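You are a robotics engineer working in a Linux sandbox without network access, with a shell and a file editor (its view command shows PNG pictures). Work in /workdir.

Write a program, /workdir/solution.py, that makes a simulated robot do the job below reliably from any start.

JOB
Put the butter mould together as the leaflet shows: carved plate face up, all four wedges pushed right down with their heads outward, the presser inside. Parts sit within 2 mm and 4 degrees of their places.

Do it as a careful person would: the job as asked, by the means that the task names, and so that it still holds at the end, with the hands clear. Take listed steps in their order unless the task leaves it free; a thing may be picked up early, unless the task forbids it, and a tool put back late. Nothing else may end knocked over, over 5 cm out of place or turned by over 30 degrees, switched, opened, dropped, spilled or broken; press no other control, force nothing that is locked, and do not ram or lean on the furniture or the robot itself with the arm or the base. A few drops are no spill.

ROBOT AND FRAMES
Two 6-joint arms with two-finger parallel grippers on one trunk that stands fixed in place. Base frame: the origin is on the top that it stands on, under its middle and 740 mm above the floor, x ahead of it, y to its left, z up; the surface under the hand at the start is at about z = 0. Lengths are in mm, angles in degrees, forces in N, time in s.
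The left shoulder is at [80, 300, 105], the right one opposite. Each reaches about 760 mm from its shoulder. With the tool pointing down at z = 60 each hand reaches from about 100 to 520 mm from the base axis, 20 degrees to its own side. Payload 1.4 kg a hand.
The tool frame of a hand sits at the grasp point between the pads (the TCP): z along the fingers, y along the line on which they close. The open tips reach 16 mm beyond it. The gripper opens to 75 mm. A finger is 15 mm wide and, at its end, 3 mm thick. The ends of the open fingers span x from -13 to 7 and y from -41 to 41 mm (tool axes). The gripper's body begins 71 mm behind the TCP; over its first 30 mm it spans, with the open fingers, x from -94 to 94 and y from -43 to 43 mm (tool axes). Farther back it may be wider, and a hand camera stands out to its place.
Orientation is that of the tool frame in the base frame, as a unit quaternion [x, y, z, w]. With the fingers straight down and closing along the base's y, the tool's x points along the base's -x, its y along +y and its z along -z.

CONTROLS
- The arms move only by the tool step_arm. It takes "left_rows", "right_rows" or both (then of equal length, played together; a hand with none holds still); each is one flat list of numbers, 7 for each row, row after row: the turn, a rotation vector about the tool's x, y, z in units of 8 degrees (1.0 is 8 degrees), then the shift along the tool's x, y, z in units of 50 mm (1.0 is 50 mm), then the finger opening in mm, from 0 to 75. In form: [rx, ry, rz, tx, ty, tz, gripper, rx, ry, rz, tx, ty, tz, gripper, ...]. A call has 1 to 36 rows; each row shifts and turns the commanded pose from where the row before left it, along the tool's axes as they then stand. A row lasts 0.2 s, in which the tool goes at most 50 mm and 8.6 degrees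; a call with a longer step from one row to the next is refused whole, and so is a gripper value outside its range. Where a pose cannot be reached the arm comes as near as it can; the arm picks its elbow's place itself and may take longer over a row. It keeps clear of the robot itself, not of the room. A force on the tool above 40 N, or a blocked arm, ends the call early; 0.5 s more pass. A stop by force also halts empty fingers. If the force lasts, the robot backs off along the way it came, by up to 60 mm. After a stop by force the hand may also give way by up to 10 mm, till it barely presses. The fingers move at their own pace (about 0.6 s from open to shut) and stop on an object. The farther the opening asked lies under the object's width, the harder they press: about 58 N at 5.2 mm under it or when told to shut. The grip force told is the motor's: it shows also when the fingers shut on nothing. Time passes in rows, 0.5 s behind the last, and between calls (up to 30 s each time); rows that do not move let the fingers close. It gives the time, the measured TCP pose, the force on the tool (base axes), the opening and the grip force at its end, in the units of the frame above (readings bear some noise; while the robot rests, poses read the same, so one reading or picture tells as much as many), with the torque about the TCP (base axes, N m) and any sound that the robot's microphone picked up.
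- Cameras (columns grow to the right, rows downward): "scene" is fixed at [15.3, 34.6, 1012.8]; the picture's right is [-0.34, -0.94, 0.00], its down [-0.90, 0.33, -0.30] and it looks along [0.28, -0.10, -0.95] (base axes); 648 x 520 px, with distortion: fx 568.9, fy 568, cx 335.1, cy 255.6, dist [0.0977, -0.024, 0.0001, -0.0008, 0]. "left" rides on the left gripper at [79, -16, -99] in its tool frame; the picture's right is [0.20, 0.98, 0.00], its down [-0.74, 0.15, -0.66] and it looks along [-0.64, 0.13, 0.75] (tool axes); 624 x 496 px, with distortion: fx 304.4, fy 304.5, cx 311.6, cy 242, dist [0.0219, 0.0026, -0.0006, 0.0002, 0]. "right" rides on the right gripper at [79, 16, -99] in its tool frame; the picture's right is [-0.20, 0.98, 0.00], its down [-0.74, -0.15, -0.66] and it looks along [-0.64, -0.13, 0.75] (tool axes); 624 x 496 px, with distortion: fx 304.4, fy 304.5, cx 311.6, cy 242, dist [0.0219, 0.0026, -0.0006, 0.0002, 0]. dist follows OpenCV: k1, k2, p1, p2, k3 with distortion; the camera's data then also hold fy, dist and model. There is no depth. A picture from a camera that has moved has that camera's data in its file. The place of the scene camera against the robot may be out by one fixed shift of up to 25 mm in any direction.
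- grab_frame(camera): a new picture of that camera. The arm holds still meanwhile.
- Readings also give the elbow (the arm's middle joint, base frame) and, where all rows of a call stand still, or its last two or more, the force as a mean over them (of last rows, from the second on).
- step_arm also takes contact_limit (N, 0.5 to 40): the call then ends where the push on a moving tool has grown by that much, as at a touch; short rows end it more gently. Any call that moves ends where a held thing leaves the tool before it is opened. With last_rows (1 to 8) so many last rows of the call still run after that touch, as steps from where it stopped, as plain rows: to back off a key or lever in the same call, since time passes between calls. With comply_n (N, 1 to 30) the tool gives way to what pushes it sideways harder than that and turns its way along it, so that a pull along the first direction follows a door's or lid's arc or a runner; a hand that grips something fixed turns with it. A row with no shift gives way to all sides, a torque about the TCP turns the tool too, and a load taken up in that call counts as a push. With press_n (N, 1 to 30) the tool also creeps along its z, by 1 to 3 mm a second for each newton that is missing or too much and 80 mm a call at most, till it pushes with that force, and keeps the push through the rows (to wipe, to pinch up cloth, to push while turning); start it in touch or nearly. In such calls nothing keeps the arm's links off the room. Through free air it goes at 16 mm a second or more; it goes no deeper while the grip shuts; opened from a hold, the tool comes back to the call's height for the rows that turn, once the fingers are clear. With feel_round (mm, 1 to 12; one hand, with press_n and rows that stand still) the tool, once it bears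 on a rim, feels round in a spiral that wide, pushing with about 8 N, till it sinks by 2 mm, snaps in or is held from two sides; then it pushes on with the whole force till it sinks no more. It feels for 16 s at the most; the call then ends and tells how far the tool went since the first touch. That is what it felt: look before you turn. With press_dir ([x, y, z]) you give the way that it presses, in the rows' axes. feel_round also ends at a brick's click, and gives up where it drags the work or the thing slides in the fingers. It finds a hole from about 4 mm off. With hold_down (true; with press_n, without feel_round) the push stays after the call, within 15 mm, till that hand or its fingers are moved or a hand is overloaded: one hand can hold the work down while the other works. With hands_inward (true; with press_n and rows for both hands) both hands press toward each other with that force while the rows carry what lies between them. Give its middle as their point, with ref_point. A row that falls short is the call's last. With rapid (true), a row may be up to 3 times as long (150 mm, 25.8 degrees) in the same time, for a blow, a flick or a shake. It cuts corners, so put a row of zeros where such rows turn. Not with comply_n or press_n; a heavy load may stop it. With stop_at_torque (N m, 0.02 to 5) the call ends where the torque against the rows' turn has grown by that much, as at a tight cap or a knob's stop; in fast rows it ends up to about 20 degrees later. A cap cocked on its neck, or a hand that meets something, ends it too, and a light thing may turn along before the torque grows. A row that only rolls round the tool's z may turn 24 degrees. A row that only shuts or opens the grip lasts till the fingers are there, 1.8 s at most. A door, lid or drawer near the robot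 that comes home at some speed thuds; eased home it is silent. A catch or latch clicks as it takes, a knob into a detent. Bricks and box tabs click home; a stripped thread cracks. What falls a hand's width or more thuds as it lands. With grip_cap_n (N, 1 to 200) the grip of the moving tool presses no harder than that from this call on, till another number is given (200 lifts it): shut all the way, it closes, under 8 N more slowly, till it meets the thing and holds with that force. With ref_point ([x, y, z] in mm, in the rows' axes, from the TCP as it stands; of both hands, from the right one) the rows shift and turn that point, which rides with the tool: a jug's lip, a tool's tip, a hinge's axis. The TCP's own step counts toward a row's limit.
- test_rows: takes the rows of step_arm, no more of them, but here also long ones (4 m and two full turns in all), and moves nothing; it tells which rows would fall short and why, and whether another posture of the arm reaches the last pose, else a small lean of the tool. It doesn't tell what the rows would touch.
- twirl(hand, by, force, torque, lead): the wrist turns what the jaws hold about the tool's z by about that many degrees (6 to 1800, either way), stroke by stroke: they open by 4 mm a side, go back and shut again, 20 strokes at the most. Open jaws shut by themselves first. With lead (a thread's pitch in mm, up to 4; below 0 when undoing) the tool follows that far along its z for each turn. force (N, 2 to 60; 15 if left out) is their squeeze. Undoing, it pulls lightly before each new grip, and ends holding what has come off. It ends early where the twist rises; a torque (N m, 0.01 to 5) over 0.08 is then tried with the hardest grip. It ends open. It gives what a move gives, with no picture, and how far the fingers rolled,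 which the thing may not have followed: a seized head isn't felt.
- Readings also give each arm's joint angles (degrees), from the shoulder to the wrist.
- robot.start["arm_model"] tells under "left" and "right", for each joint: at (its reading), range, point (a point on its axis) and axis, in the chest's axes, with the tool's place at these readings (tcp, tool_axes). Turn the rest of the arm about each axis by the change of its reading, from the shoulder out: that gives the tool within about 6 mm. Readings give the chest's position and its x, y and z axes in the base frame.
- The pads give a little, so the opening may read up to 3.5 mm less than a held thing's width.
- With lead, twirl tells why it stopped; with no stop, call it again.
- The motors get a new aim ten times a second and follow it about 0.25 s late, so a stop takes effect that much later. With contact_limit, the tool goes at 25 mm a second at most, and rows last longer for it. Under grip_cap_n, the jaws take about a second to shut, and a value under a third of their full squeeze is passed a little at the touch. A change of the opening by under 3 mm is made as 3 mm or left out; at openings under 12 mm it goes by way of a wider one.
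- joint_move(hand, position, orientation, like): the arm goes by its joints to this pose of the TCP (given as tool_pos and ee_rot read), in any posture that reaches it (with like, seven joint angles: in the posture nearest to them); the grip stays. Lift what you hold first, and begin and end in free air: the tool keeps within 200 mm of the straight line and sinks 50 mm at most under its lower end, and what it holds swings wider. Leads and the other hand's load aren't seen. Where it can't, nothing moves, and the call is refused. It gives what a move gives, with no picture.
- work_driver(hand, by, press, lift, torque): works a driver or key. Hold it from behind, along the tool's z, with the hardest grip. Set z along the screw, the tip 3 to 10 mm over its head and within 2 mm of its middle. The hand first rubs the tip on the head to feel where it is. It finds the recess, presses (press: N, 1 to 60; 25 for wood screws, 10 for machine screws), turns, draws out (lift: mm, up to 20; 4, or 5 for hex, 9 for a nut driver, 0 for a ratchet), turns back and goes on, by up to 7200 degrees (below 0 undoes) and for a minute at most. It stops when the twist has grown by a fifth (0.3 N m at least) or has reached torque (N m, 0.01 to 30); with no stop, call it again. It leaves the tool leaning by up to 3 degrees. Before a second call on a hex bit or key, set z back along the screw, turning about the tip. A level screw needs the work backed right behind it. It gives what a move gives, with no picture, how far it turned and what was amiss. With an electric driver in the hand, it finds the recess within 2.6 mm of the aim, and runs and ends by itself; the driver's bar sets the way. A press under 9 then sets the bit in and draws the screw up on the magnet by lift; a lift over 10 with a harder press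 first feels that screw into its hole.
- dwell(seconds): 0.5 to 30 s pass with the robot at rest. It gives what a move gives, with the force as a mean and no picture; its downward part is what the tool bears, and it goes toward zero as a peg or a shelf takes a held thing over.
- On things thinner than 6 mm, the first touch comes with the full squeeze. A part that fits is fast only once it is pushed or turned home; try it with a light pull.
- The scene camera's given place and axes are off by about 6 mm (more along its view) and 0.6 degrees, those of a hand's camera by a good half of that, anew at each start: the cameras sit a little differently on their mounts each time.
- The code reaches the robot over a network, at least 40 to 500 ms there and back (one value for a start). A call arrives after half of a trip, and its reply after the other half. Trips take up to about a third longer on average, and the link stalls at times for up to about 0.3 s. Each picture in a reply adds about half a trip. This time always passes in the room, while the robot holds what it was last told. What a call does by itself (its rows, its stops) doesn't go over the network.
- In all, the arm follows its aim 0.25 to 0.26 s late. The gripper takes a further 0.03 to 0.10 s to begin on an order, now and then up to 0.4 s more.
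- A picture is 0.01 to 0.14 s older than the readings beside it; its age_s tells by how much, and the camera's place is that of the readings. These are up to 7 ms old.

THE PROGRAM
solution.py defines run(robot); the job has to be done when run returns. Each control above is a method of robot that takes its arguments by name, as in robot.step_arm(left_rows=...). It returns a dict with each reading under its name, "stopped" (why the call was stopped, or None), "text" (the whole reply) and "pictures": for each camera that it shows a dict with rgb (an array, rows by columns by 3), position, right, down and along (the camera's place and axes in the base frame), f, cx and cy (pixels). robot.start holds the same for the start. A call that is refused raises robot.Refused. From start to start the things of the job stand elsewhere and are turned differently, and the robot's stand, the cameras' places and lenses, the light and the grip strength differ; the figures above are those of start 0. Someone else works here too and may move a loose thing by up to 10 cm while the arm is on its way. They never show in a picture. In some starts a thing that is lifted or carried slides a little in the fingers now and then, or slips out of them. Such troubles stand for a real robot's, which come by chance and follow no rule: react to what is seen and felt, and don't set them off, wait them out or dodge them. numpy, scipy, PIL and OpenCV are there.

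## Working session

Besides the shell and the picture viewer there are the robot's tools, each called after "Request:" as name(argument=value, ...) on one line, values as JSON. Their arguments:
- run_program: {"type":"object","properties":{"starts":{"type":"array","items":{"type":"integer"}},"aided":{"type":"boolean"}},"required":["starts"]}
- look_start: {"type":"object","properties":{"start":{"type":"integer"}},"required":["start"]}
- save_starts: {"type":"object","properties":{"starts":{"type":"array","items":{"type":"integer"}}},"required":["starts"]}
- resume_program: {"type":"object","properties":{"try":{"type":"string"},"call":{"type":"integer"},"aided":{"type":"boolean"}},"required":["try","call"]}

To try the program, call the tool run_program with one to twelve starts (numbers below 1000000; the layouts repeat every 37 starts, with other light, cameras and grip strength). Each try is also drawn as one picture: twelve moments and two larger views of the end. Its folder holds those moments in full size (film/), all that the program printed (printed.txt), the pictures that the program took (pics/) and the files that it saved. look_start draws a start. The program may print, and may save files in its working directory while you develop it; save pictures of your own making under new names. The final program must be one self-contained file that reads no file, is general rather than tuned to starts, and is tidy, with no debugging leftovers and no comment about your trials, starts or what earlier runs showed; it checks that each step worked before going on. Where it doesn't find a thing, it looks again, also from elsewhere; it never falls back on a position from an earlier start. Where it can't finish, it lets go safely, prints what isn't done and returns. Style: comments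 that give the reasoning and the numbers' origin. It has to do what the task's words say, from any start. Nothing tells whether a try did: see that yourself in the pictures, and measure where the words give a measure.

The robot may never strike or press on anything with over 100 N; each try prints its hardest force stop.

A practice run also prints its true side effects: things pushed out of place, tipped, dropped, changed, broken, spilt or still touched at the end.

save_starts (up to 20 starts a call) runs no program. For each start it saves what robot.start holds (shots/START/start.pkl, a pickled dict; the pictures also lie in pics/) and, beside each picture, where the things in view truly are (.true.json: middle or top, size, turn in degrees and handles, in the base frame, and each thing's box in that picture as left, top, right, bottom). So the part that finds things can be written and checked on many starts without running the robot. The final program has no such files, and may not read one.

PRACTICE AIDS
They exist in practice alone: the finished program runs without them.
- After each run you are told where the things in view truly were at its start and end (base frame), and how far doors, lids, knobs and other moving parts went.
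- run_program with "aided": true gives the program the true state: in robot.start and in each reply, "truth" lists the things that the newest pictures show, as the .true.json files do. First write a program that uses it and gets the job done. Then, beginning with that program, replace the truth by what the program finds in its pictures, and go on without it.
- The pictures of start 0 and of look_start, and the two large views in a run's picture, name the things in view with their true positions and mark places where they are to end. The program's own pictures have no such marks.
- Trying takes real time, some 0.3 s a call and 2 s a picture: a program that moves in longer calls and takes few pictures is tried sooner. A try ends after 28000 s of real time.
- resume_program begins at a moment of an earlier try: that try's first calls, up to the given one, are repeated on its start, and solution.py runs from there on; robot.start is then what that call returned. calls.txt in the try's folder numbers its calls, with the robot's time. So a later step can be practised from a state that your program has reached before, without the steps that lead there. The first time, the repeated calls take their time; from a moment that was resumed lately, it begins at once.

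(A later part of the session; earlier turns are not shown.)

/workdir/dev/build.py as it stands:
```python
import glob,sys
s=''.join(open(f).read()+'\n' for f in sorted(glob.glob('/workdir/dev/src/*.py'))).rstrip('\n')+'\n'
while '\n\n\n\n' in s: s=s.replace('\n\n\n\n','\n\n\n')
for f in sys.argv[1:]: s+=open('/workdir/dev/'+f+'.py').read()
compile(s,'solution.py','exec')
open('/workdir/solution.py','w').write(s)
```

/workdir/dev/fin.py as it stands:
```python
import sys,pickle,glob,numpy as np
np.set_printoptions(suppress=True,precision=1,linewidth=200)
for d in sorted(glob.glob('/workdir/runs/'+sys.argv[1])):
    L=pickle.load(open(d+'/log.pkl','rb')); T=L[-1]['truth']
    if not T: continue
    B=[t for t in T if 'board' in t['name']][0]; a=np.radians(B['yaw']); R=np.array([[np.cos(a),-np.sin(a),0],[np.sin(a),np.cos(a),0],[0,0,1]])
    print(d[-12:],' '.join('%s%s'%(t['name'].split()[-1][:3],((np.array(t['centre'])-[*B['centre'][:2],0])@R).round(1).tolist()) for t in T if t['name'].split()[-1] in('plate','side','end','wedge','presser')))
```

```bash
cd /workdir && cat dev/src/80_job.py
```

```text
# ---------------------------------------------------------------------------
# Handling one part
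# ---------------------------------------------------------------------------

# The doubt about a part's pose between the pads just after the grip (mm, degrees).
IN_HAND = np.array([0.8, 0.5, 0.6, 1.0, 0.8, 0.8])
# How far a seated part can lie off its place, by the play of its joint; the presser has twice as much.
PLAY = np.array([0.6, 0.6, 0.15, 0.4, 0.3, 0.4])
PRESS = 4.0  # mm beyond a touch; the soft arm then presses with about 1 N for each


def watch(bench, hand, *things):
    """Looks, and breaks off if one of these things is not where it should be."""
    verdicts = bench.look(hand)
    for thing in filter(None, things):
        if not thing.known or verdicts.get(thing) is False and thing.root is thing:
            raise Setback(f"the {thing.kind} is not where it was")
    return verdicts


def approach(bench, hand, part, grip):
    """Brings the hand down to a pose on a part, looking on the way."""
    planned = part.pose()
    hand.opening = grip.opening
    bench.go_above(hand, planned @ grip.pose)
    # First the fingertips are still over the part, then they are round it.
    for height in (OVER, 5):
        watch(bench, hand, part)
        if norm((part.pose() - planned)[:3, 3]) > 25:
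            raise Setback(f"the {part.kind} has been moved")
        hand.sink(part.pose() @ grip.pose, height, settle=height == 5)
    watch(bench, hand, part)
    hand.move(part.pose() @ grip.pose, speed=CREEP, shaking=True)


def close_on(bench, hand, part, grip):
    error = vector_of(inv(hand.pose()) @ part.pose() @ grip.reach.pose)
    hand.grip(0)
    # The pads give, so the opening reads up to 3.5 mm less than the part is wide.
    if not -4 < hand.gap - grip.width < 2.5:
        hand.grip(grip.opening)
        bench.missed.append(apply(hand.pose(), BODY.middle))
        if not part.held:
            part.forget()
        raise Setback(f"the fingers missed the {part.kind}")
    if part.taken_from is None:
        part.taken_from = part.pose()
    # The pads centre the part and square it up; only its error along them remains.
    bench.put(part, hand, pose_of(error * [1, 0, 1, 0, 1, 0]) @ inv(grip.pose), IN_HAND)
    hand.load, hand.load_gap, part.seat, part.grip = part, hand.gap, None, grip


def grasp(bench, plan):
    approach(bench, plan.hand, plan.part, plan.grip.reach)
    close_on(bench, plan.hand, plan.part, plan.grip)


def take(bench, plan):
    hand, part, holder = plan.hand, plan.part, plan.part.parent
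    grasp(bench, plan)
    start = eased = hand.pose()
    if part.kind == "wedge" and holder and not part.fallen:
        # A wedge that is drawn along one wall of its slot can jam there and lift the block.
        mouth = part.pose() @ shift(5, 0, 24)
        eased = mouth @ ry(-2) @ inv(mouth) @ start
    hand.move(eased, shift(*LIFT[part.kind] * way_off(start)) @ eased, speed=2 * CREEP, shaking=True)
    if holder:
        bench.belief.loosen(holder, flat(1.5, 0.7))
    watch(bench, hand, part)


def hand_over(bench, plan):
    """Holds the part out between the arms, takes it with the other hand, and withdraws the first."""
    taker, giver, part = plan.hand, plan.part.parent, plan.part
    bench.park(taker)
    bench.cross(giver, giver.joints(plan.pose @ inv(bench.values[part]))[0], settle=True)
    bench.look(giver)
    taker.opening = plan.grip.opening
    try:
        taker.follow(way_to_meeting(taker, part.pose() @ plan.grip.pose), FAST / 2, settle=True)
        for back in (OVER, 5, 0):
            if bench.look(taker).get(part) is False:
                raise Setback(f"the {part.kind} is not where the other hand should hold it")
            taker.move(part.pose() @ plan.grip.pose @ shift(z=-back), settle=back > 0, shaking=back == 0)
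        opening = part.grip.opening
        close_on(bench, taker, part, plan.grip)
        giver.load = None
        giver.grip(opening)
    finally:
        leaving = giver if taker.load else taker
        tool = leaving.pose()
        leaving.move(tool @ shift(z=-STAND_OFF))
        leaving.follow(way_to_meeting(leaving, tool)[::-1], FAST / 2)
    watch(bench, taker, part)


def size_up(bench, hand, holder, tool):
    """Where the load will hide the holder, looks at that from a little way off first."""
    over = bench.way_up(hand, tool)[-1]
    best, most, points = None, 2 * bench.sight(hand, over, holder), bench.moving_points(hand)
    for angle in range(0, 360, 30) if most < 700 else ():
        q, room = hand.joints(shift(*apply(rz(angle), (120, 0, 0))) @ hand.pose(q=over))
        if room > 2 and bench.in_free_air(hand, apply(hand.pose(q=q), points)):
            most, best = max((most, best), (bench.sight(hand, q, holder), q), key=lambda option: option[0])
    if best is not None:
        bench.park(bench.other(hand))
        bench.cross(hand, best, settle=True)
        watch(bench, hand, holder)


def bring(bench, plan):
    """Takes the held part to its seat's gate."""
    hand, seat = plan.hand, plan.seat
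    planned = seat.frame()
    if seat.holder:
        size_up(bench, hand, seat.holder, plan.tool(shift(*seat.hover)))
    bench.go_above(hand, plan.tool(shift(*seat.hover)))
    watch(bench, hand, plan.part, seat.holder)
    if norm((seat.frame() - planned)[:3, 3]) > 25:
        raise Setback("the board has been moved")
    hand.sink(plan.tool(shift(*seat.hover)), 0, settle=True)
    watch(bench, hand, plan.part, seat.holder)
    if seat.holder:
        steer(bench, plan, seat.gate, 1.0)


def steer(bench, plan, step, within):
    """Moves the held part to this shift from its seat, looking and correcting till it is within so many mm."""
    for _ in range(3):
        plan.hand.move(plan.tool(shift(*step)), settle=True)
        watch(bench, plan.hand, plan.part, plan.seat.holder)
        miss = plan.miss()
        if norm(miss[:2] - step[:2]) < within and abs(miss[2] - step[2]) < 2 and abs(miss[5]) < 0.6:
            break


def rub(plan, step, reach):
    """Rubs the part to and fro on the rim that it stands on, tipped so that its leading edge can drop in."""
    centre, goals = shift(*plan.pose[:3, 3]), []
    step = shift(*step[:2], plan.miss()[2] - PRESS)
    # A wedge has millimetres of play along its mortise, so it need only go across.
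    for angle in (90, 270) if plan.part.kind == "wedge" else (90, 270, 0, 180, 90):
        tipped = centre @ rz(angle) @ shift(reach) @ ry(1.5) @ rz(-angle) @ inv(centre)
        goals.append(plan.tool(step @ tipped))
    plan.hand.move(*goals, plan.tool(step), speed=CREEP, shaking=True)


def lower_in(bench, plan):
    """Lowers the part in short steps; where one gains nothing, the part stands on a rim."""
    hand, seat = plan.hand, plan.seat
    # Friction on the rim bends the soft wrist by up to 10 mm before the part slides at all.
    reaches = [4, 7, 10, 13]
    # Heights are known to about 2 mm, and matter less once the rim is far behind.
    down = seat.last + 2 + seat.rim / 10
    while (height := plan.miss()[2]) > down:
        goal = max(height - (7 if height > seat.rim - 5 else 15), seat.last or -PRESS)
        step = seat.gate * np.clip(goal / seat.gate[2], 0, 1)
        hand.move(plan.tool(shift(*step[:2], height - 1)), plan.tool(shift(*step[:2], goal)), speed=CREEP, shaking=True)
        if plan.miss()[2] > max(height - 2, down):
            if not reaches:
                raise Setback(f"the {plan.part.kind} does not go in")
            rub(plan, step, reaches.pop(0))
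            bench.belief.loosen(seat.holder, flat(1.0, 0.3))
            watch(bench, hand, plan.part, seat.holder)
        if norm(plan.miss()[:2] - step[:2]) > 6:
            raise Setback(f"the {plan.part.kind} has gone down beside its seat")
    if plan.part.kind == "presser":
        # It has 2 mm of play each way, and only now shows in one picture with the walls round it.
        steer(bench, plan, np.array([0, 0, max(height, 1) + 4]), 0.6)
    if not seat.last:
        hand.move(plan.tool(shift(z=min(height, 3) - PRESS)), speed=CREEP, shaking=True)


def slide_on(bench, plan):
    """Slides an end over both tenons, and then up to the sides' shoulders."""
    hand, out, centre = plan.hand, np.sign(plan.pose[0, 3]), shift(*plan.pose[:3, 3])

    def push(*steps, pitch=0.0):
        hand.move(*(plan.tool(shift(*step) @ centre @ ry(-pitch) @ inv(centre)) for step in steps),
                  speed=CREEP, shaking=True)
        # The board is loose, and the sides rock in their grooves at a touch.
        bench.belief.loosen(bench.board, flat(2.0, 0.7))
        for side in bench.all("side"):
            bench.belief.loosen(side, np.array([0.3, 0.1, 0.2, 2.5, 0.3, 0.1]))
        watch(bench, hand, plan.part, bench.board)
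        return plan.miss()

    # The mortises fit from the board's height to 1.2 mm over it, and a touch tells that height best.
    miss = push((plan.miss()[0], 0, -PRESS))
    level, lag, pitch = miss[2] + 0.6, np.zeros(3), 0.0
    hand.move(plan.tool(shift(miss[0], 0, level)), settle=True)
    # The tenons' tips meet the end at 40 mm, and at 24 they are through.
    for x in (24, 24, -3, -3, -3, -3):
        if x == 24 and out * miss[0] < 33:
            continue
        goal = np.array([out * x, 0, level])
        miss = push(np.array([miss[0] - out, 0, level]) - lag, goal - lag, pitch=pitch)
        if out * miss[0] < 0.8:
            return
        if out * miss[0] > 36 and lag.any():
            raise Setback("the end does not find the tenons")
        # Friction holds the end back and bends the wrist; the next push makes up for both.
        lag += np.clip(0.6 * (miss[:3] - goal), (-5, -1.5, 0), (5, 1.5, 0))
        pitch = np.clip(pitch + 0.8 * miss[4], -4, 4)


def set_down(bench, plan):
    plan.hand.move(plan.tool(shift(*plan.seat.gate)), settle=True)
    # The arm's errors leave the top's height in doubt by a few millimetres.
    plan.hand.move(plan.tool(shift(z=-PRESS - 2)), speed=CREEP, shaking=True)


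def release(bench, plan):
    """Lets go, lifts the hand, and tells whether the part is seen in its place."""
    hand, part, seat = plan.hand, plan.part, plan.seat
    hand.relax()
    hand.load = None
    # A wedge drops its last 15 mm, or may stick on the way.
    doubt = np.array([1.5, 1.5, 2 + seat.last / 3, 1.5, 1.5, 1.5]) if seat.holder else flat(5, 3)
    bench.put(part, seat.holder, plan.pose, doubt)
    hand.grip(min(75, part.grip.width + 14))
    hand.follow(bench.way_up(hand, hand.pose()), SLOW)
    hand.grip(75)
    if bench.look(hand, [part]).get(part) is False and part.known:
        part.forget()
    if not part.known:
        raise Setback(f"the {part.kind} is not where it was put")
    if seat.holder and not plan.done():
        return
    if seat.holder and not seat.last:
        bench.put(part, seat.holder, plan.pose, PLAY * (2 if part.kind == "presser" else 1))
    part.seat = seat


def push_home(bench, wedge, force):
    """Pushes a wedge down with the shut fingertips, and tells whether it is then seen to be right down."""
    costs = np.maximum(access(bench, wedge, [wedge.pose()], [wedge], PUSHES),
                       strain(bench, wedge, [wedge.pose() @ shift(z=-force)], PUSHES))
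    h, g = np.unravel_index((costs + [push.cost for push in PUSHES]).argmin(), costs.shape)
    if not np.isfinite(costs[h, g]):
        raise Setback("no hand can push the wedge")
    hand, plan = bench.hands[h], Plan(0, bench.hands[h], wedge, PUSHES[g], wedge.seat, wedge.seat.poses[0])
    approach(bench, hand, wedge, plan.grip)
    hand.move(bench.board.pose() @ plan.pose @ shift(z=-force) @ plan.grip.pose, speed=CREEP)
    hand.move(shift(z=25) @ hand.pose())
    bench.belief.loosen(wedge, np.array([1, 0.5, 1 + abs(plan.miss()[2]), 1, 1, 1]))
    bench.belief.loosen(bench.board, flat(1.0, 0.3))
    hand.follow(bench.way_up(hand, hand.pose()), 2 * SLOW)
    hand.grip(75)
    verdicts = bench.look(hand, [wedge])
    return wedge.known and verdicts.get(wedge) is not False and plan.miss()[2] < 1.5


def carry(bench, plan):
    if isinstance(plan, Handover):
        hand_over(bench, plan)
    elif not plan.seat:
        take(bench, plan)
    else:
        if not plan.part.held and plan.seat.holder and plan.begun():
            grasp(bench, plan)
        else:
            if not plan.part.held:
                take(bench, plan)
            bring(bench, plan)
        (set_down if not plan.seat.holder else slide_on if plan.part.kind == "end" else lower_in)(bench, plan)
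        release(bench, plan)


def recover(bench, plan):
    """After a setback: draws a held part out of its seat, and lifts the hands."""
    seat = getattr(plan, "seat", None)
    for hand in bench.hands:
        for _ in range(4):
            try:
                if hand.load:
                    hand.grip(0)   # shows whether the fingers still hold anything
                if seat and seat.holder and seat.holder.known and plan.part is hand.load \
                        and norm(plan.miss()[:3]) < norm(seat.gate):
                    hand.move(*(plan.tool(shift(*step)) for step in (seat.gate, seat.hover)),
                              speed=2 * CREEP, shaking=True)
                hand.follow(bench.way_up(hand, hand.pose()), 2 * SLOW)
                break
            except Setback:
                continue


# ---------------------------------------------------------------------------
# The job
# ---------------------------------------------------------------------------

MOST_MOVES = 70                 # the job takes 14 when all goes well
MOST_REPEATS = 5
PUSH_FORCES = (10, 10, 18, 26)  # N; a wedge that is not down is pushed again, and harder


class Job:
    """The leaflet's steps. What to do next follows from what is seen, so any mishap is simply made good."""

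    def __init__(self, robot):
        self.bench = Bench(robot)
        self.steps = mould_seats(self.bench.board)
        self.pushes = dict.fromkeys(self.bench.all("wedge"), 0)
        self.firm = set()   # the wedges that are right down
        self.plan, self.surveyed = None, False

    def carry_out(self, plan):
        self.plan = plan
        carry(self.bench, plan)

    def empty_hands(self, keep=()):
        for hand in self.bench.hands:
            if hand.load and hand.load not in keep:
                self.carry_out(putting_down(self.bench, hand.load))

    def undone(self):
        """The seats of each step that is not complete."""
        self.firm, block = {wedge for wedge in self.firm if wedge.seat}, self.bench.block
        if block.taken_from is not None and self.steps[-1][0].kind != "block":
            self.steps.append([table_seat(block, block.taken_from)])
        return [seats for seats in self.steps if any(
            part.seat not in seats or part.kind == "wedge" and part not in self.firm
            for part in self.bench.all(seats[0].kind))]

    def inspect(self):
        """Looks at the mould from all sides; a part that is not where it should be loses its seat."""
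        bench, presser = self.bench, self.bench.all("presser")[0]
        for _ in range(3):
            bench.search([bench.board])
            bench.hunt(bench.board.pose()[:2, 3])
            # In a corner the presser is 2.4 mm off the middle; 2 are allowed, and four pictures err by up to 0.7.
            if not presser.seat or norm(bench.values[presser][:2, 3]) < 1.3:
                break
            self.carry_out(next_plan(bench, [presser], [presser.seat]))

    def advance(self, seats):
        """Makes one move of a step."""
        bench, self.plan = self.bench, None
        parts = bench.all(seats[0].kind)
        self.empty_hands([part.root for part in parts])
        bench.search([bench.board, *parts])
        for part, seat in itertools.product(parts, seats):
            if seat.holder and not part.seat and not part.held \
                    and any(Plan(0, None, part, None, seat, pose).done() for pose in seat.poses):
                part.seat = seat
                return
        if waiting := [part for part in parts if part.seat not in seats]:
            free = [seat for seat in seats if all(seat is not part.seat for part in parts)]
            self.carry_out(next_plan(bench, waiting, free))
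            # A fallen part may have leant on what was taken.
            for part in waiting:
                if part.known and part.fallen and not part.held:
                    part.forget()
            return
        wedge = next(part for part in parts if part not in self.firm)
        if self.pushes[wedge] == len(PUSH_FORCES):
            raise Setback("a wedge does not go right down")
        self.pushes[wedge] += 1
        if push_home(bench, wedge, PUSH_FORCES[self.pushes[wedge] - 1]):
            self.firm.add(wedge)

    def work(self):
        """Goes on till the mould is together; returns the reason if it has to give up."""
        trouble, troubles, remedies = "a part does not stay in its place", [], []
        for _ in range(MOST_MOVES):
            try:
                if not self.surveyed:
                    self.bench.search(self.bench.things)
                    self.surveyed = True
                while remedies:
                    remedies.pop(0)()
                if not self.undone():
                    self.inspect()
                if not self.undone():
                    return None
                self.advance(self.undone()[0])
            except (Setback, np.linalg.LinAlgError) as reason:
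                recover(self.bench, self.plan)
                trouble = str(reason)
                troubles.append((trouble, sum(thing.seat is not None for thing in self.bench.things)))
                if (repeats := troubles.count(troubles[-1])) > MOST_REPEATS:
                    break
                # The same trouble at the same stage may mean that an earlier part is out of place, or the grip bad.
                remedies = [self.inspect, self.empty_hands][:repeats - 1]
        return trouble

    def withdraw(self):
        """Puts down whatever is still held, and parks both arms."""
        for hand in self.bench.hands:
            for _ in range(3):
                try:
                    if hand.load:
                        self.carry_out(putting_down(self.bench, hand.load))
                    self.bench.park(hand)
                    break
                except Setback:
                    recover(self.bench, None)


def run(robot):
    job = Job(robot)
    trouble = job.work()
    job.withdraw()
    if trouble:
        print(f"Not done, because {trouble}. Not in place:", ", ".join(seats[0].kind for seats in job.undone()))
```

```bash
cd /workdir && cp -r dev/src dev/src_ctx10a && cat dev/drop2.py && python3 dev/build.py debug drop2 && echo built
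```

```text
# ===== drop experiment: the fingers open by 7 mm in the middle of several carries, then the job goes on =====
_play = Hand.play
DROP = dict(last=None, seen={})
def play(self, aims):
    if 'todo' not in DROP:
        truth = self.robot.start['truth']
        rng = np.random.default_rng(int(abs(sum(t['centre'][0]*7+t['centre'][1] for t in truth)) + self.robot.start['left_tool_pos'][0]*10))
        kinds = ['side', 'end', str(rng.choice(['wedge', 'plate', 'presser', 'block']))]
        DROP['todo'] = {k: (int(rng.integers(STOCK[k])) + 1, int(rng.choice([1,2,2,3,3,4,5,6,8,11]))) for k in kinds}
    names = [sys._getframe(k).f_code.co_name for k in range(1, 6)]
    kind = self.load and self.load.kind
    if kind in DROP['todo'] and 'cross' in names and 'park' not in names and len(aims) > 14:
        if DROP['last'] is not self.load: DROP['seen'][kind] = DROP['seen'].get(kind, 0) + 1; DROP['last'] = self.load
        if DROP['seen'][kind] == DROP['todo'][kind][0]:
            row = DROP['todo'].pop(kind)[1]; rows = []
            for k, aim in enumerate(aims[:row+3]):
                step = vector_of(inv(forward(self.side, self.aim)) @ forward(self.side, aim))
                rows += [*step[3:] / 8, *step[:3] / 50, 0 if k < row else min(self.load_gap + 7, 75)]; self.aim = aim
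            self.note(self.robot.step_arm(**{self.side + "_rows": [float(x) for x in rows]}))
            print('DROP', now(), self.load.kind, row, (self.pose(q=aims[row]) @ self.values[self.load])[:3,3])
            self.note(self.robot.step_arm(**{self.side + "_rows": [0.]*7}))
            self.opening = 0.0
            part, self.load = self.load, None; part.forget()
            part.last_place += (self.pose(q=aims[row]) - self.pose())[:2, 3]
            raise Setback(f"the {part.kind} has slipped out of the fingers")
    _play(self, aims)
Hand.play = play
built
```

Request:
run_program(starts=[6,31,20,33], aided=true)

```text
start 6: the program ran to its end; ended at 1311 s after 587 calls; force stops 0; side effects: none; picture: runs/032_start6/film.png
truly, at the start (base frame, mm): mould board middle [462.0, -60.0, 12.0], turned 88.0 degrees; carved plate middle [224.0, -198.0, 6.0], turned -85.0 degrees; mould side middle [362.0, 243.0, 43.0], turned -108.0 degrees; arched mould end middle [461.0, 211.0, 46.0], turned -18.0 degrees; wedge middle [490.0, -297.0, 43.0], turned -126.0 degrees; wedge middle [468.0, -328.0, 43.0], turned -126.0 degrees; mould side middle [412.0, 227.0, 43.0], turned -108.0 degrees; arched mould end middle [510.0, 195.0, 46.0], turned -18.0 degrees; wedge middle [446.0, -359.0, 43.0], turned -126.0 degrees; wedge middle [424.0, -389.0, 43.0], turned -126.0 degrees; butter presser middle [194.0, -342.0, 42.0], turned -172.0 degrees; drying rack middle [436.0, 219.0, 10.0], turned -18.0 degrees; wedge block middle [459.0, -340.0, 15.0], turned -126.0 degrees; butter mould leaflet middle [679.0, 0.0, 133.0], turned -92.0 degrees
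truly, at the end (base frame, mm): mould board middle [462.0, -60.0, 12.0], turned 88.0 degrees; mould side middle [498.0, -61.0, 46.0], turned -92.0 degrees; arched mould end middle [465.0, 17.0, 54.0], turned -92.0 degrees; wedge middle [428.0, 36.0, 57.0], turned 88.0 degrees; wedge middle [502.0, 33.0, 57.0], turned 87.0 degrees; mould side middle [425.0, -59.0, 46.0], turned 88.0 degrees; arched mould end middle [458.0, -137.0, 54.0], turned -92.0 degrees; wedge middle [495.0, -156.0, 57.0], turned -92.0 degrees; wedge middle [421.0, -153.0, 57.0], turned -92.0 degrees; butter presser middle [461.0, -60.0, 69.0], turned -93.0 degrees; wedge block middle [462.0, -342.0, 15.0], turned -126.0 degrees; drying rack middle [436.0, 219.0, 10.0], turned -18.0 degrees
169.86] / SETBACK c515 t1159 the presser has slipped out of the finger / INSPECTED c586 t1304 [ 0.12  0.5  26.99] / END c587 t1311 real 1260

start 31: the program ran to its end; ended at 1078 s after 559 calls; force stops 0; side effects: none; picture: runs/032_start31/film.png
truly, at the start (base frame, mm): mould board middle [347.0, 64.0, 12.0], turned -99.0 degrees; carved plate middle [270.0, -171.0, 6.0], turned -148.0 degrees; mould side middle [199.0, 361.0, 43.0], turned -111.0 degrees; arched mould end middle [296.0, 324.0, 46.0], turned -21.0 degrees; wedge middle [471.0, -90.0, 43.0], turned -87.0 degrees; wedge middle [473.0, -128.0, 43.0], turned -87.0 degrees; mould side middle [247.0, 343.0, 43.0], turned -111.0 degrees; arched mould end middle [344.0, 305.0, 46.0], turned -21.0 degrees; wedge middle [475.0, -166.0, 43.0], turned -87.0 degrees; wedge middle [477.0, -204.0, 43.0], turned -87.0 degrees; butter presser middle [372.0, -374.0, 42.0], turned -178.0 degrees; drying rack middle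 [272.0, 333.0, 10.0], turned -21.0 degrees; wedge block middle [474.0, -144.0, 15.0], turned -87.0 degrees; butter mould leaflet middle [652.0, -73.0, 133.0], turned -84.0 degrees
truly, at the end (base frame, mm): mould board middle [345.0, 52.0, 12.0], turned -98.0 degrees; mould side middle [309.0, 57.0, 46.0], turned 81.0 degrees; arched mould end middle [333.0, -25.0, 54.0], turned -98.0 degrees; wedge middle [395.0, 141.0, 57.0], turned 82.0 degrees; wedge middle [367.0, -47.0, 57.0], turned -98.0 degrees; mould side middle [381.0, 47.0, 46.0], turned -98.0 degrees; arched mould end middle [357.0, 129.0, 54.0], turned -98.0 degrees; wedge middle [323.0, 151.0, 57.0], turned 82.0 degrees; wedge middle [295.0, -37.0, 57.0], turned -99.0 degrees; butter presser middle [345.0, 51.0, 69.0], turned -99.0 degrees; drying rack middle [271.0, 334.0, 10.0], turned -21.0 degrees; wedge block middle [470.0, -146.0, 15.0], turned -87.0 degrees
 57.22  / HANDOVER c334 t675 wedge to left width 7 [  10.      0.      / INSPECTED c558 t1074 [ 0.68 -0.12 27.03] / END c559 t1078 real 1083

start 20: the program ran to its end; ended at 809 s after 448 calls; force stops 0; side effects: none; picture: runs/032_start20/film.png
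truly, at the start (base frame, mm): mould board middle [361.0, 124.0, 12.0], turned -1.0 degrees; carved plate middle [258.0, -43.0, 6.0], turned -95.0 degrees; mould side middle [214.0, 498.0, 43.0], turned -114.0 degrees; arched mould end middle [309.0, 456.0, 46.0], turned -24.0 degrees; wedge middle [417.0, -57.0, 43.0], turned -91.0 degrees; wedge middle [417.0, -95.0, 43.0], turned -91.0 degrees; mould side middle [262.0, 477.0, 43.0], turned -114.0 degrees; arched mould end middle [357.0, 434.0, 46.0], turned -24.0 degrees; wedge middle [416.0, -133.0, 43.0], turned -91.0 degrees; wedge middle [416.0, -171.0, 43.0], turned -91.0 degrees; butter presser middle [257.0, -299.0, 42.0], turned 52.0 degrees; drying rack middle [286.0, 466.0, 10.0], turned -24.0 degrees; wedge block middle [417.0, -111.0, 15.0], turned -91.0 degrees
truly, at the end (base frame, mm): mould board middle [361.0, 124.0, 12.0], turned -1.0 degrees; mould side middle [361.0, 87.0, 46.0], turned 179.0 degrees; arched mould end middle [438.0, 122.0, 54.0], turned -1.0 degrees; wedge middle [457.0, 159.0, 57.0], turned -1.0 degrees; wedge middle [455.0, 85.0, 57.0], turned -1.0 degrees; mould side middle [362.0, 160.0, 46.0], turned 179.0 degrees; arched mould end middle [284.0, 125.0, 54.0], turned 179.0 degrees; wedge middle [267.0, 162.0, 57.0], turned 179.0 degrees; wedge middle [266.0, 89.0, 57.0], turned 179.0 degrees; butter presser middle [361.0, 124.0, 69.0], turned 179.0 degrees; drying rack middle [286.0, 466.0, 10.0], turned -24.0 degrees; wedge block middle [416.0, -110.0, 15.0], turned -91.0 degrees
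4  155.45] / SETBACK c392 t694 the presser has slipped out of the fingers / INSPECTED c447 t800 [-0.05  0.02 27.02] / END c448 t808 real 817

start 33: the program ran to its end; ended at 882 s after 481 calls; force stops 0; side effects: none; picture: runs/032_start33/film.png
truly, at the start (base frame, mm): mould board middle [290.0, -20.0, 12.0], turned -31.0 degrees; carved plate middle [187.0, -263.0, 6.0], turned -124.0 degrees; mould side middle [295.0, 248.0, 43.0], turned -111.0 degrees; arched mould end middle [392.0, 212.0, 46.0], turned -21.0 degrees; wedge middle [375.0, -256.0, 43.0], turned -79.0 degrees; wedge middle [382.0, -293.0, 43.0], turned -79.0 degrees; mould side middle [343.0, 230.0, 43.0], turned -111.0 degrees; arched mould end middle [441.0, 194.0, 46.0], turned -21.0 degrees; wedge middle [389.0, -331.0, 43.0], turned -79.0 degrees; wedge middle [396.0, -368.0, 43.0], turned -79.0 degrees; butter presser middle [279.0, -527.0, 42.0], turned -31.0 degrees; wedge block middle [385.0, -309.0, 15.0], turned -79.0 degrees; drying rack middle [368.0, 221.0, 10.0], turned -21.0 degrees; butter mould leaflet middle [581.0, -134.0, 133.0], turned -84.0 degrees
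truly, at the end (base frame, mm): mould board middle [290.0, -20.0, 12.0], turned -31.0 degrees; mould side middle [270.0, -52.0, 46.0], turned 149.0 degrees; arched mould end middle [356.0, -61.0, 54.0], turned -31.0 degrees; wedge middle [189.0, -3.0, 57.0], turned 149.0 degrees; wedge middle [352.0, -101.0, 57.0], turned -31.0 degrees; mould side middle [308.0, 11.0, 46.0], turned 149.0 degrees; arched mould end middle [223.0, 20.0, 54.0], turned -31.0 degrees; wedge middle [389.0, -38.0, 57.0], turned -31.0 degrees; wedge middle [227.0, 60.0, 57.0], turned 149.0 degrees; butter presser middle [290.0, -20.0, 69.0], turned 149.0 degrees; wedge block middle [386.0, -309.0, 15.0], turned -80.0 degrees; drying rack middle [368.0, 221.0, 10.0], turned -21.0 degrees
   121.04] / SETBACK c422 t759 the presser has slipped out of the fingers / INSPECTED c480 t877 [ 0.69  0.14 27.24] / END c481 t882 real 887
```

```bash
cd /workdir && python3 dev/fin.py "032_*" | cut -c1-260; for d in runs/032_*; do echo $d; grep -E "STOPPED|SETBACK|DROP" $d/debug.txt | cut -c1-100; done; python3 dev/build.py debug
```

```text
/032_start20 pla[1.0, -1.0, 22.0] sid[0.6, -37.0, 46.0] end[77.0, -0.7, 54.0] wed[95.4, 36.7, 57.0] wed[94.7, -37.4, 57.0] sid[0.4, 36.0, 46.0] end[-77.0, -0.3, 54.0] wed[-94.6, 36.4, 57.0] wed[-94.4, -36.7, 57.0] pre[0.0, 0.0, 69.0]
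/032_start31 pla[0.0, 0.0, 22.0] sid[0.1, -36.3, 46.0] end[77.9, -1.2, 54.0] wed[-95.1, 37.1, 57.0] wed[95.0, 35.6, 57.0] sid[-0.1, 36.3, 46.0] end[-77.9, 1.2, 54.0] wed[-95.0, -35.6, 57.0] wed[95.1, -37.1, 57.0] pre[1.0, 0.1, 69.0]
/032_start33 pla[0.0, 0.0, 22.0] sid[-0.7, -37.7, 46.0] end[77.7, -1.2, 54.0] wed[-95.3, -37.4, 57.0] wed[94.9, -37.5, 57.0] sid[-0.5, 35.8, 46.0] end[-78.0, -0.2, 54.0] wed[94.1, 35.6, 57.0] wed[-95.2, 36.1, 57.0] pre[0.0, 0.0, 69.0]
s/032_start6 pla[-1.0, -0.0, 22.0] sid[0.3, -36.0, 46.0] end[77.1, -0.3, 54.0] wed[94.8, 37.3, 57.0] wed[94.3, -36.7, 57.0] sid[-0.3, 37.0, 46.0] end[-77.1, 1.3, 54.0] wed[-94.8, -36.3, 57.0] wed[-94.4, 37.7, 57.0] pre[-0.0, 1.0, 69.0]
runs/032_start20
DROP c81 t150 side 2 [207.03 499.63  74.23]
SETBACK c82 t151 the side has slipped out of the fingers
DROP c129 t236 end 5 [355.49 400.43 121.45]
SETBACK c130 t237 the end has slipped out of the fingers
DROP c391 t693 presser 11 [ 297.   -296.15  153.2 ]
SETBACK c392 t694 the presser has slipped out of the fingers
runs/032_start31
DROP c81 t154 side 11 [306.69 290.83 138.82]
SETBACK c82 t155 the side has slipped out of the fingers
SETBACK c98 t204 the side is not where it was
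DROP c216 t413 end 3 [288.86 327.24 118.4 ]
SETBACK c217 t414 the end has slipped out of the fingers
DROP c309 t595 wedge 8 [343.3  -51.28 138.66]
SETBACK c310 t596 the wedge has slipped out of the fingers
runs/032_start33
   STOPPED 31 stopped in row 7 (right hand): the held thing left the tool; the commanded pose is now
SETBACK c31 t83 the plate has slipped out of the fingers
DROP c116 t218 side 5 [322.18 215.09 123.08]
SETBACK c117 t219 the side has slipped out of the fingers
DROP c183 t363 end 2 [456.87 185.5   75.17]
SETBACK c184 t364 the end has slipped out of the fingers
DROP c421 t758 presser 3 [ 277.62 -536.12  103.1 ]
SETBACK c422 t759 the presser has slipped out of the fingers
runs/032_start6
DROP c57 t119 side 1 [415.33 222.1   44.03]
SETBACK c58 t120 the side has slipped out of the fingers
DROP c139 t285 end 3 [523.47 181.8  117.84]
SETBACK c140 t286 the end has slipped out of the fingers
SETBACK c218 t552 the end does not find the tenons
   STOPPED 269 stopped in row 33 (left hand): the held thing left the tool; the commanded pose is no
SETBACK c269 t678 the end has slipped out of the fingers
DROP c514 t1158 presser 6 [ 228.55 -334.27  155.73]
SETBACK c515 t1159 the presser has slipped out of the fingers
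```

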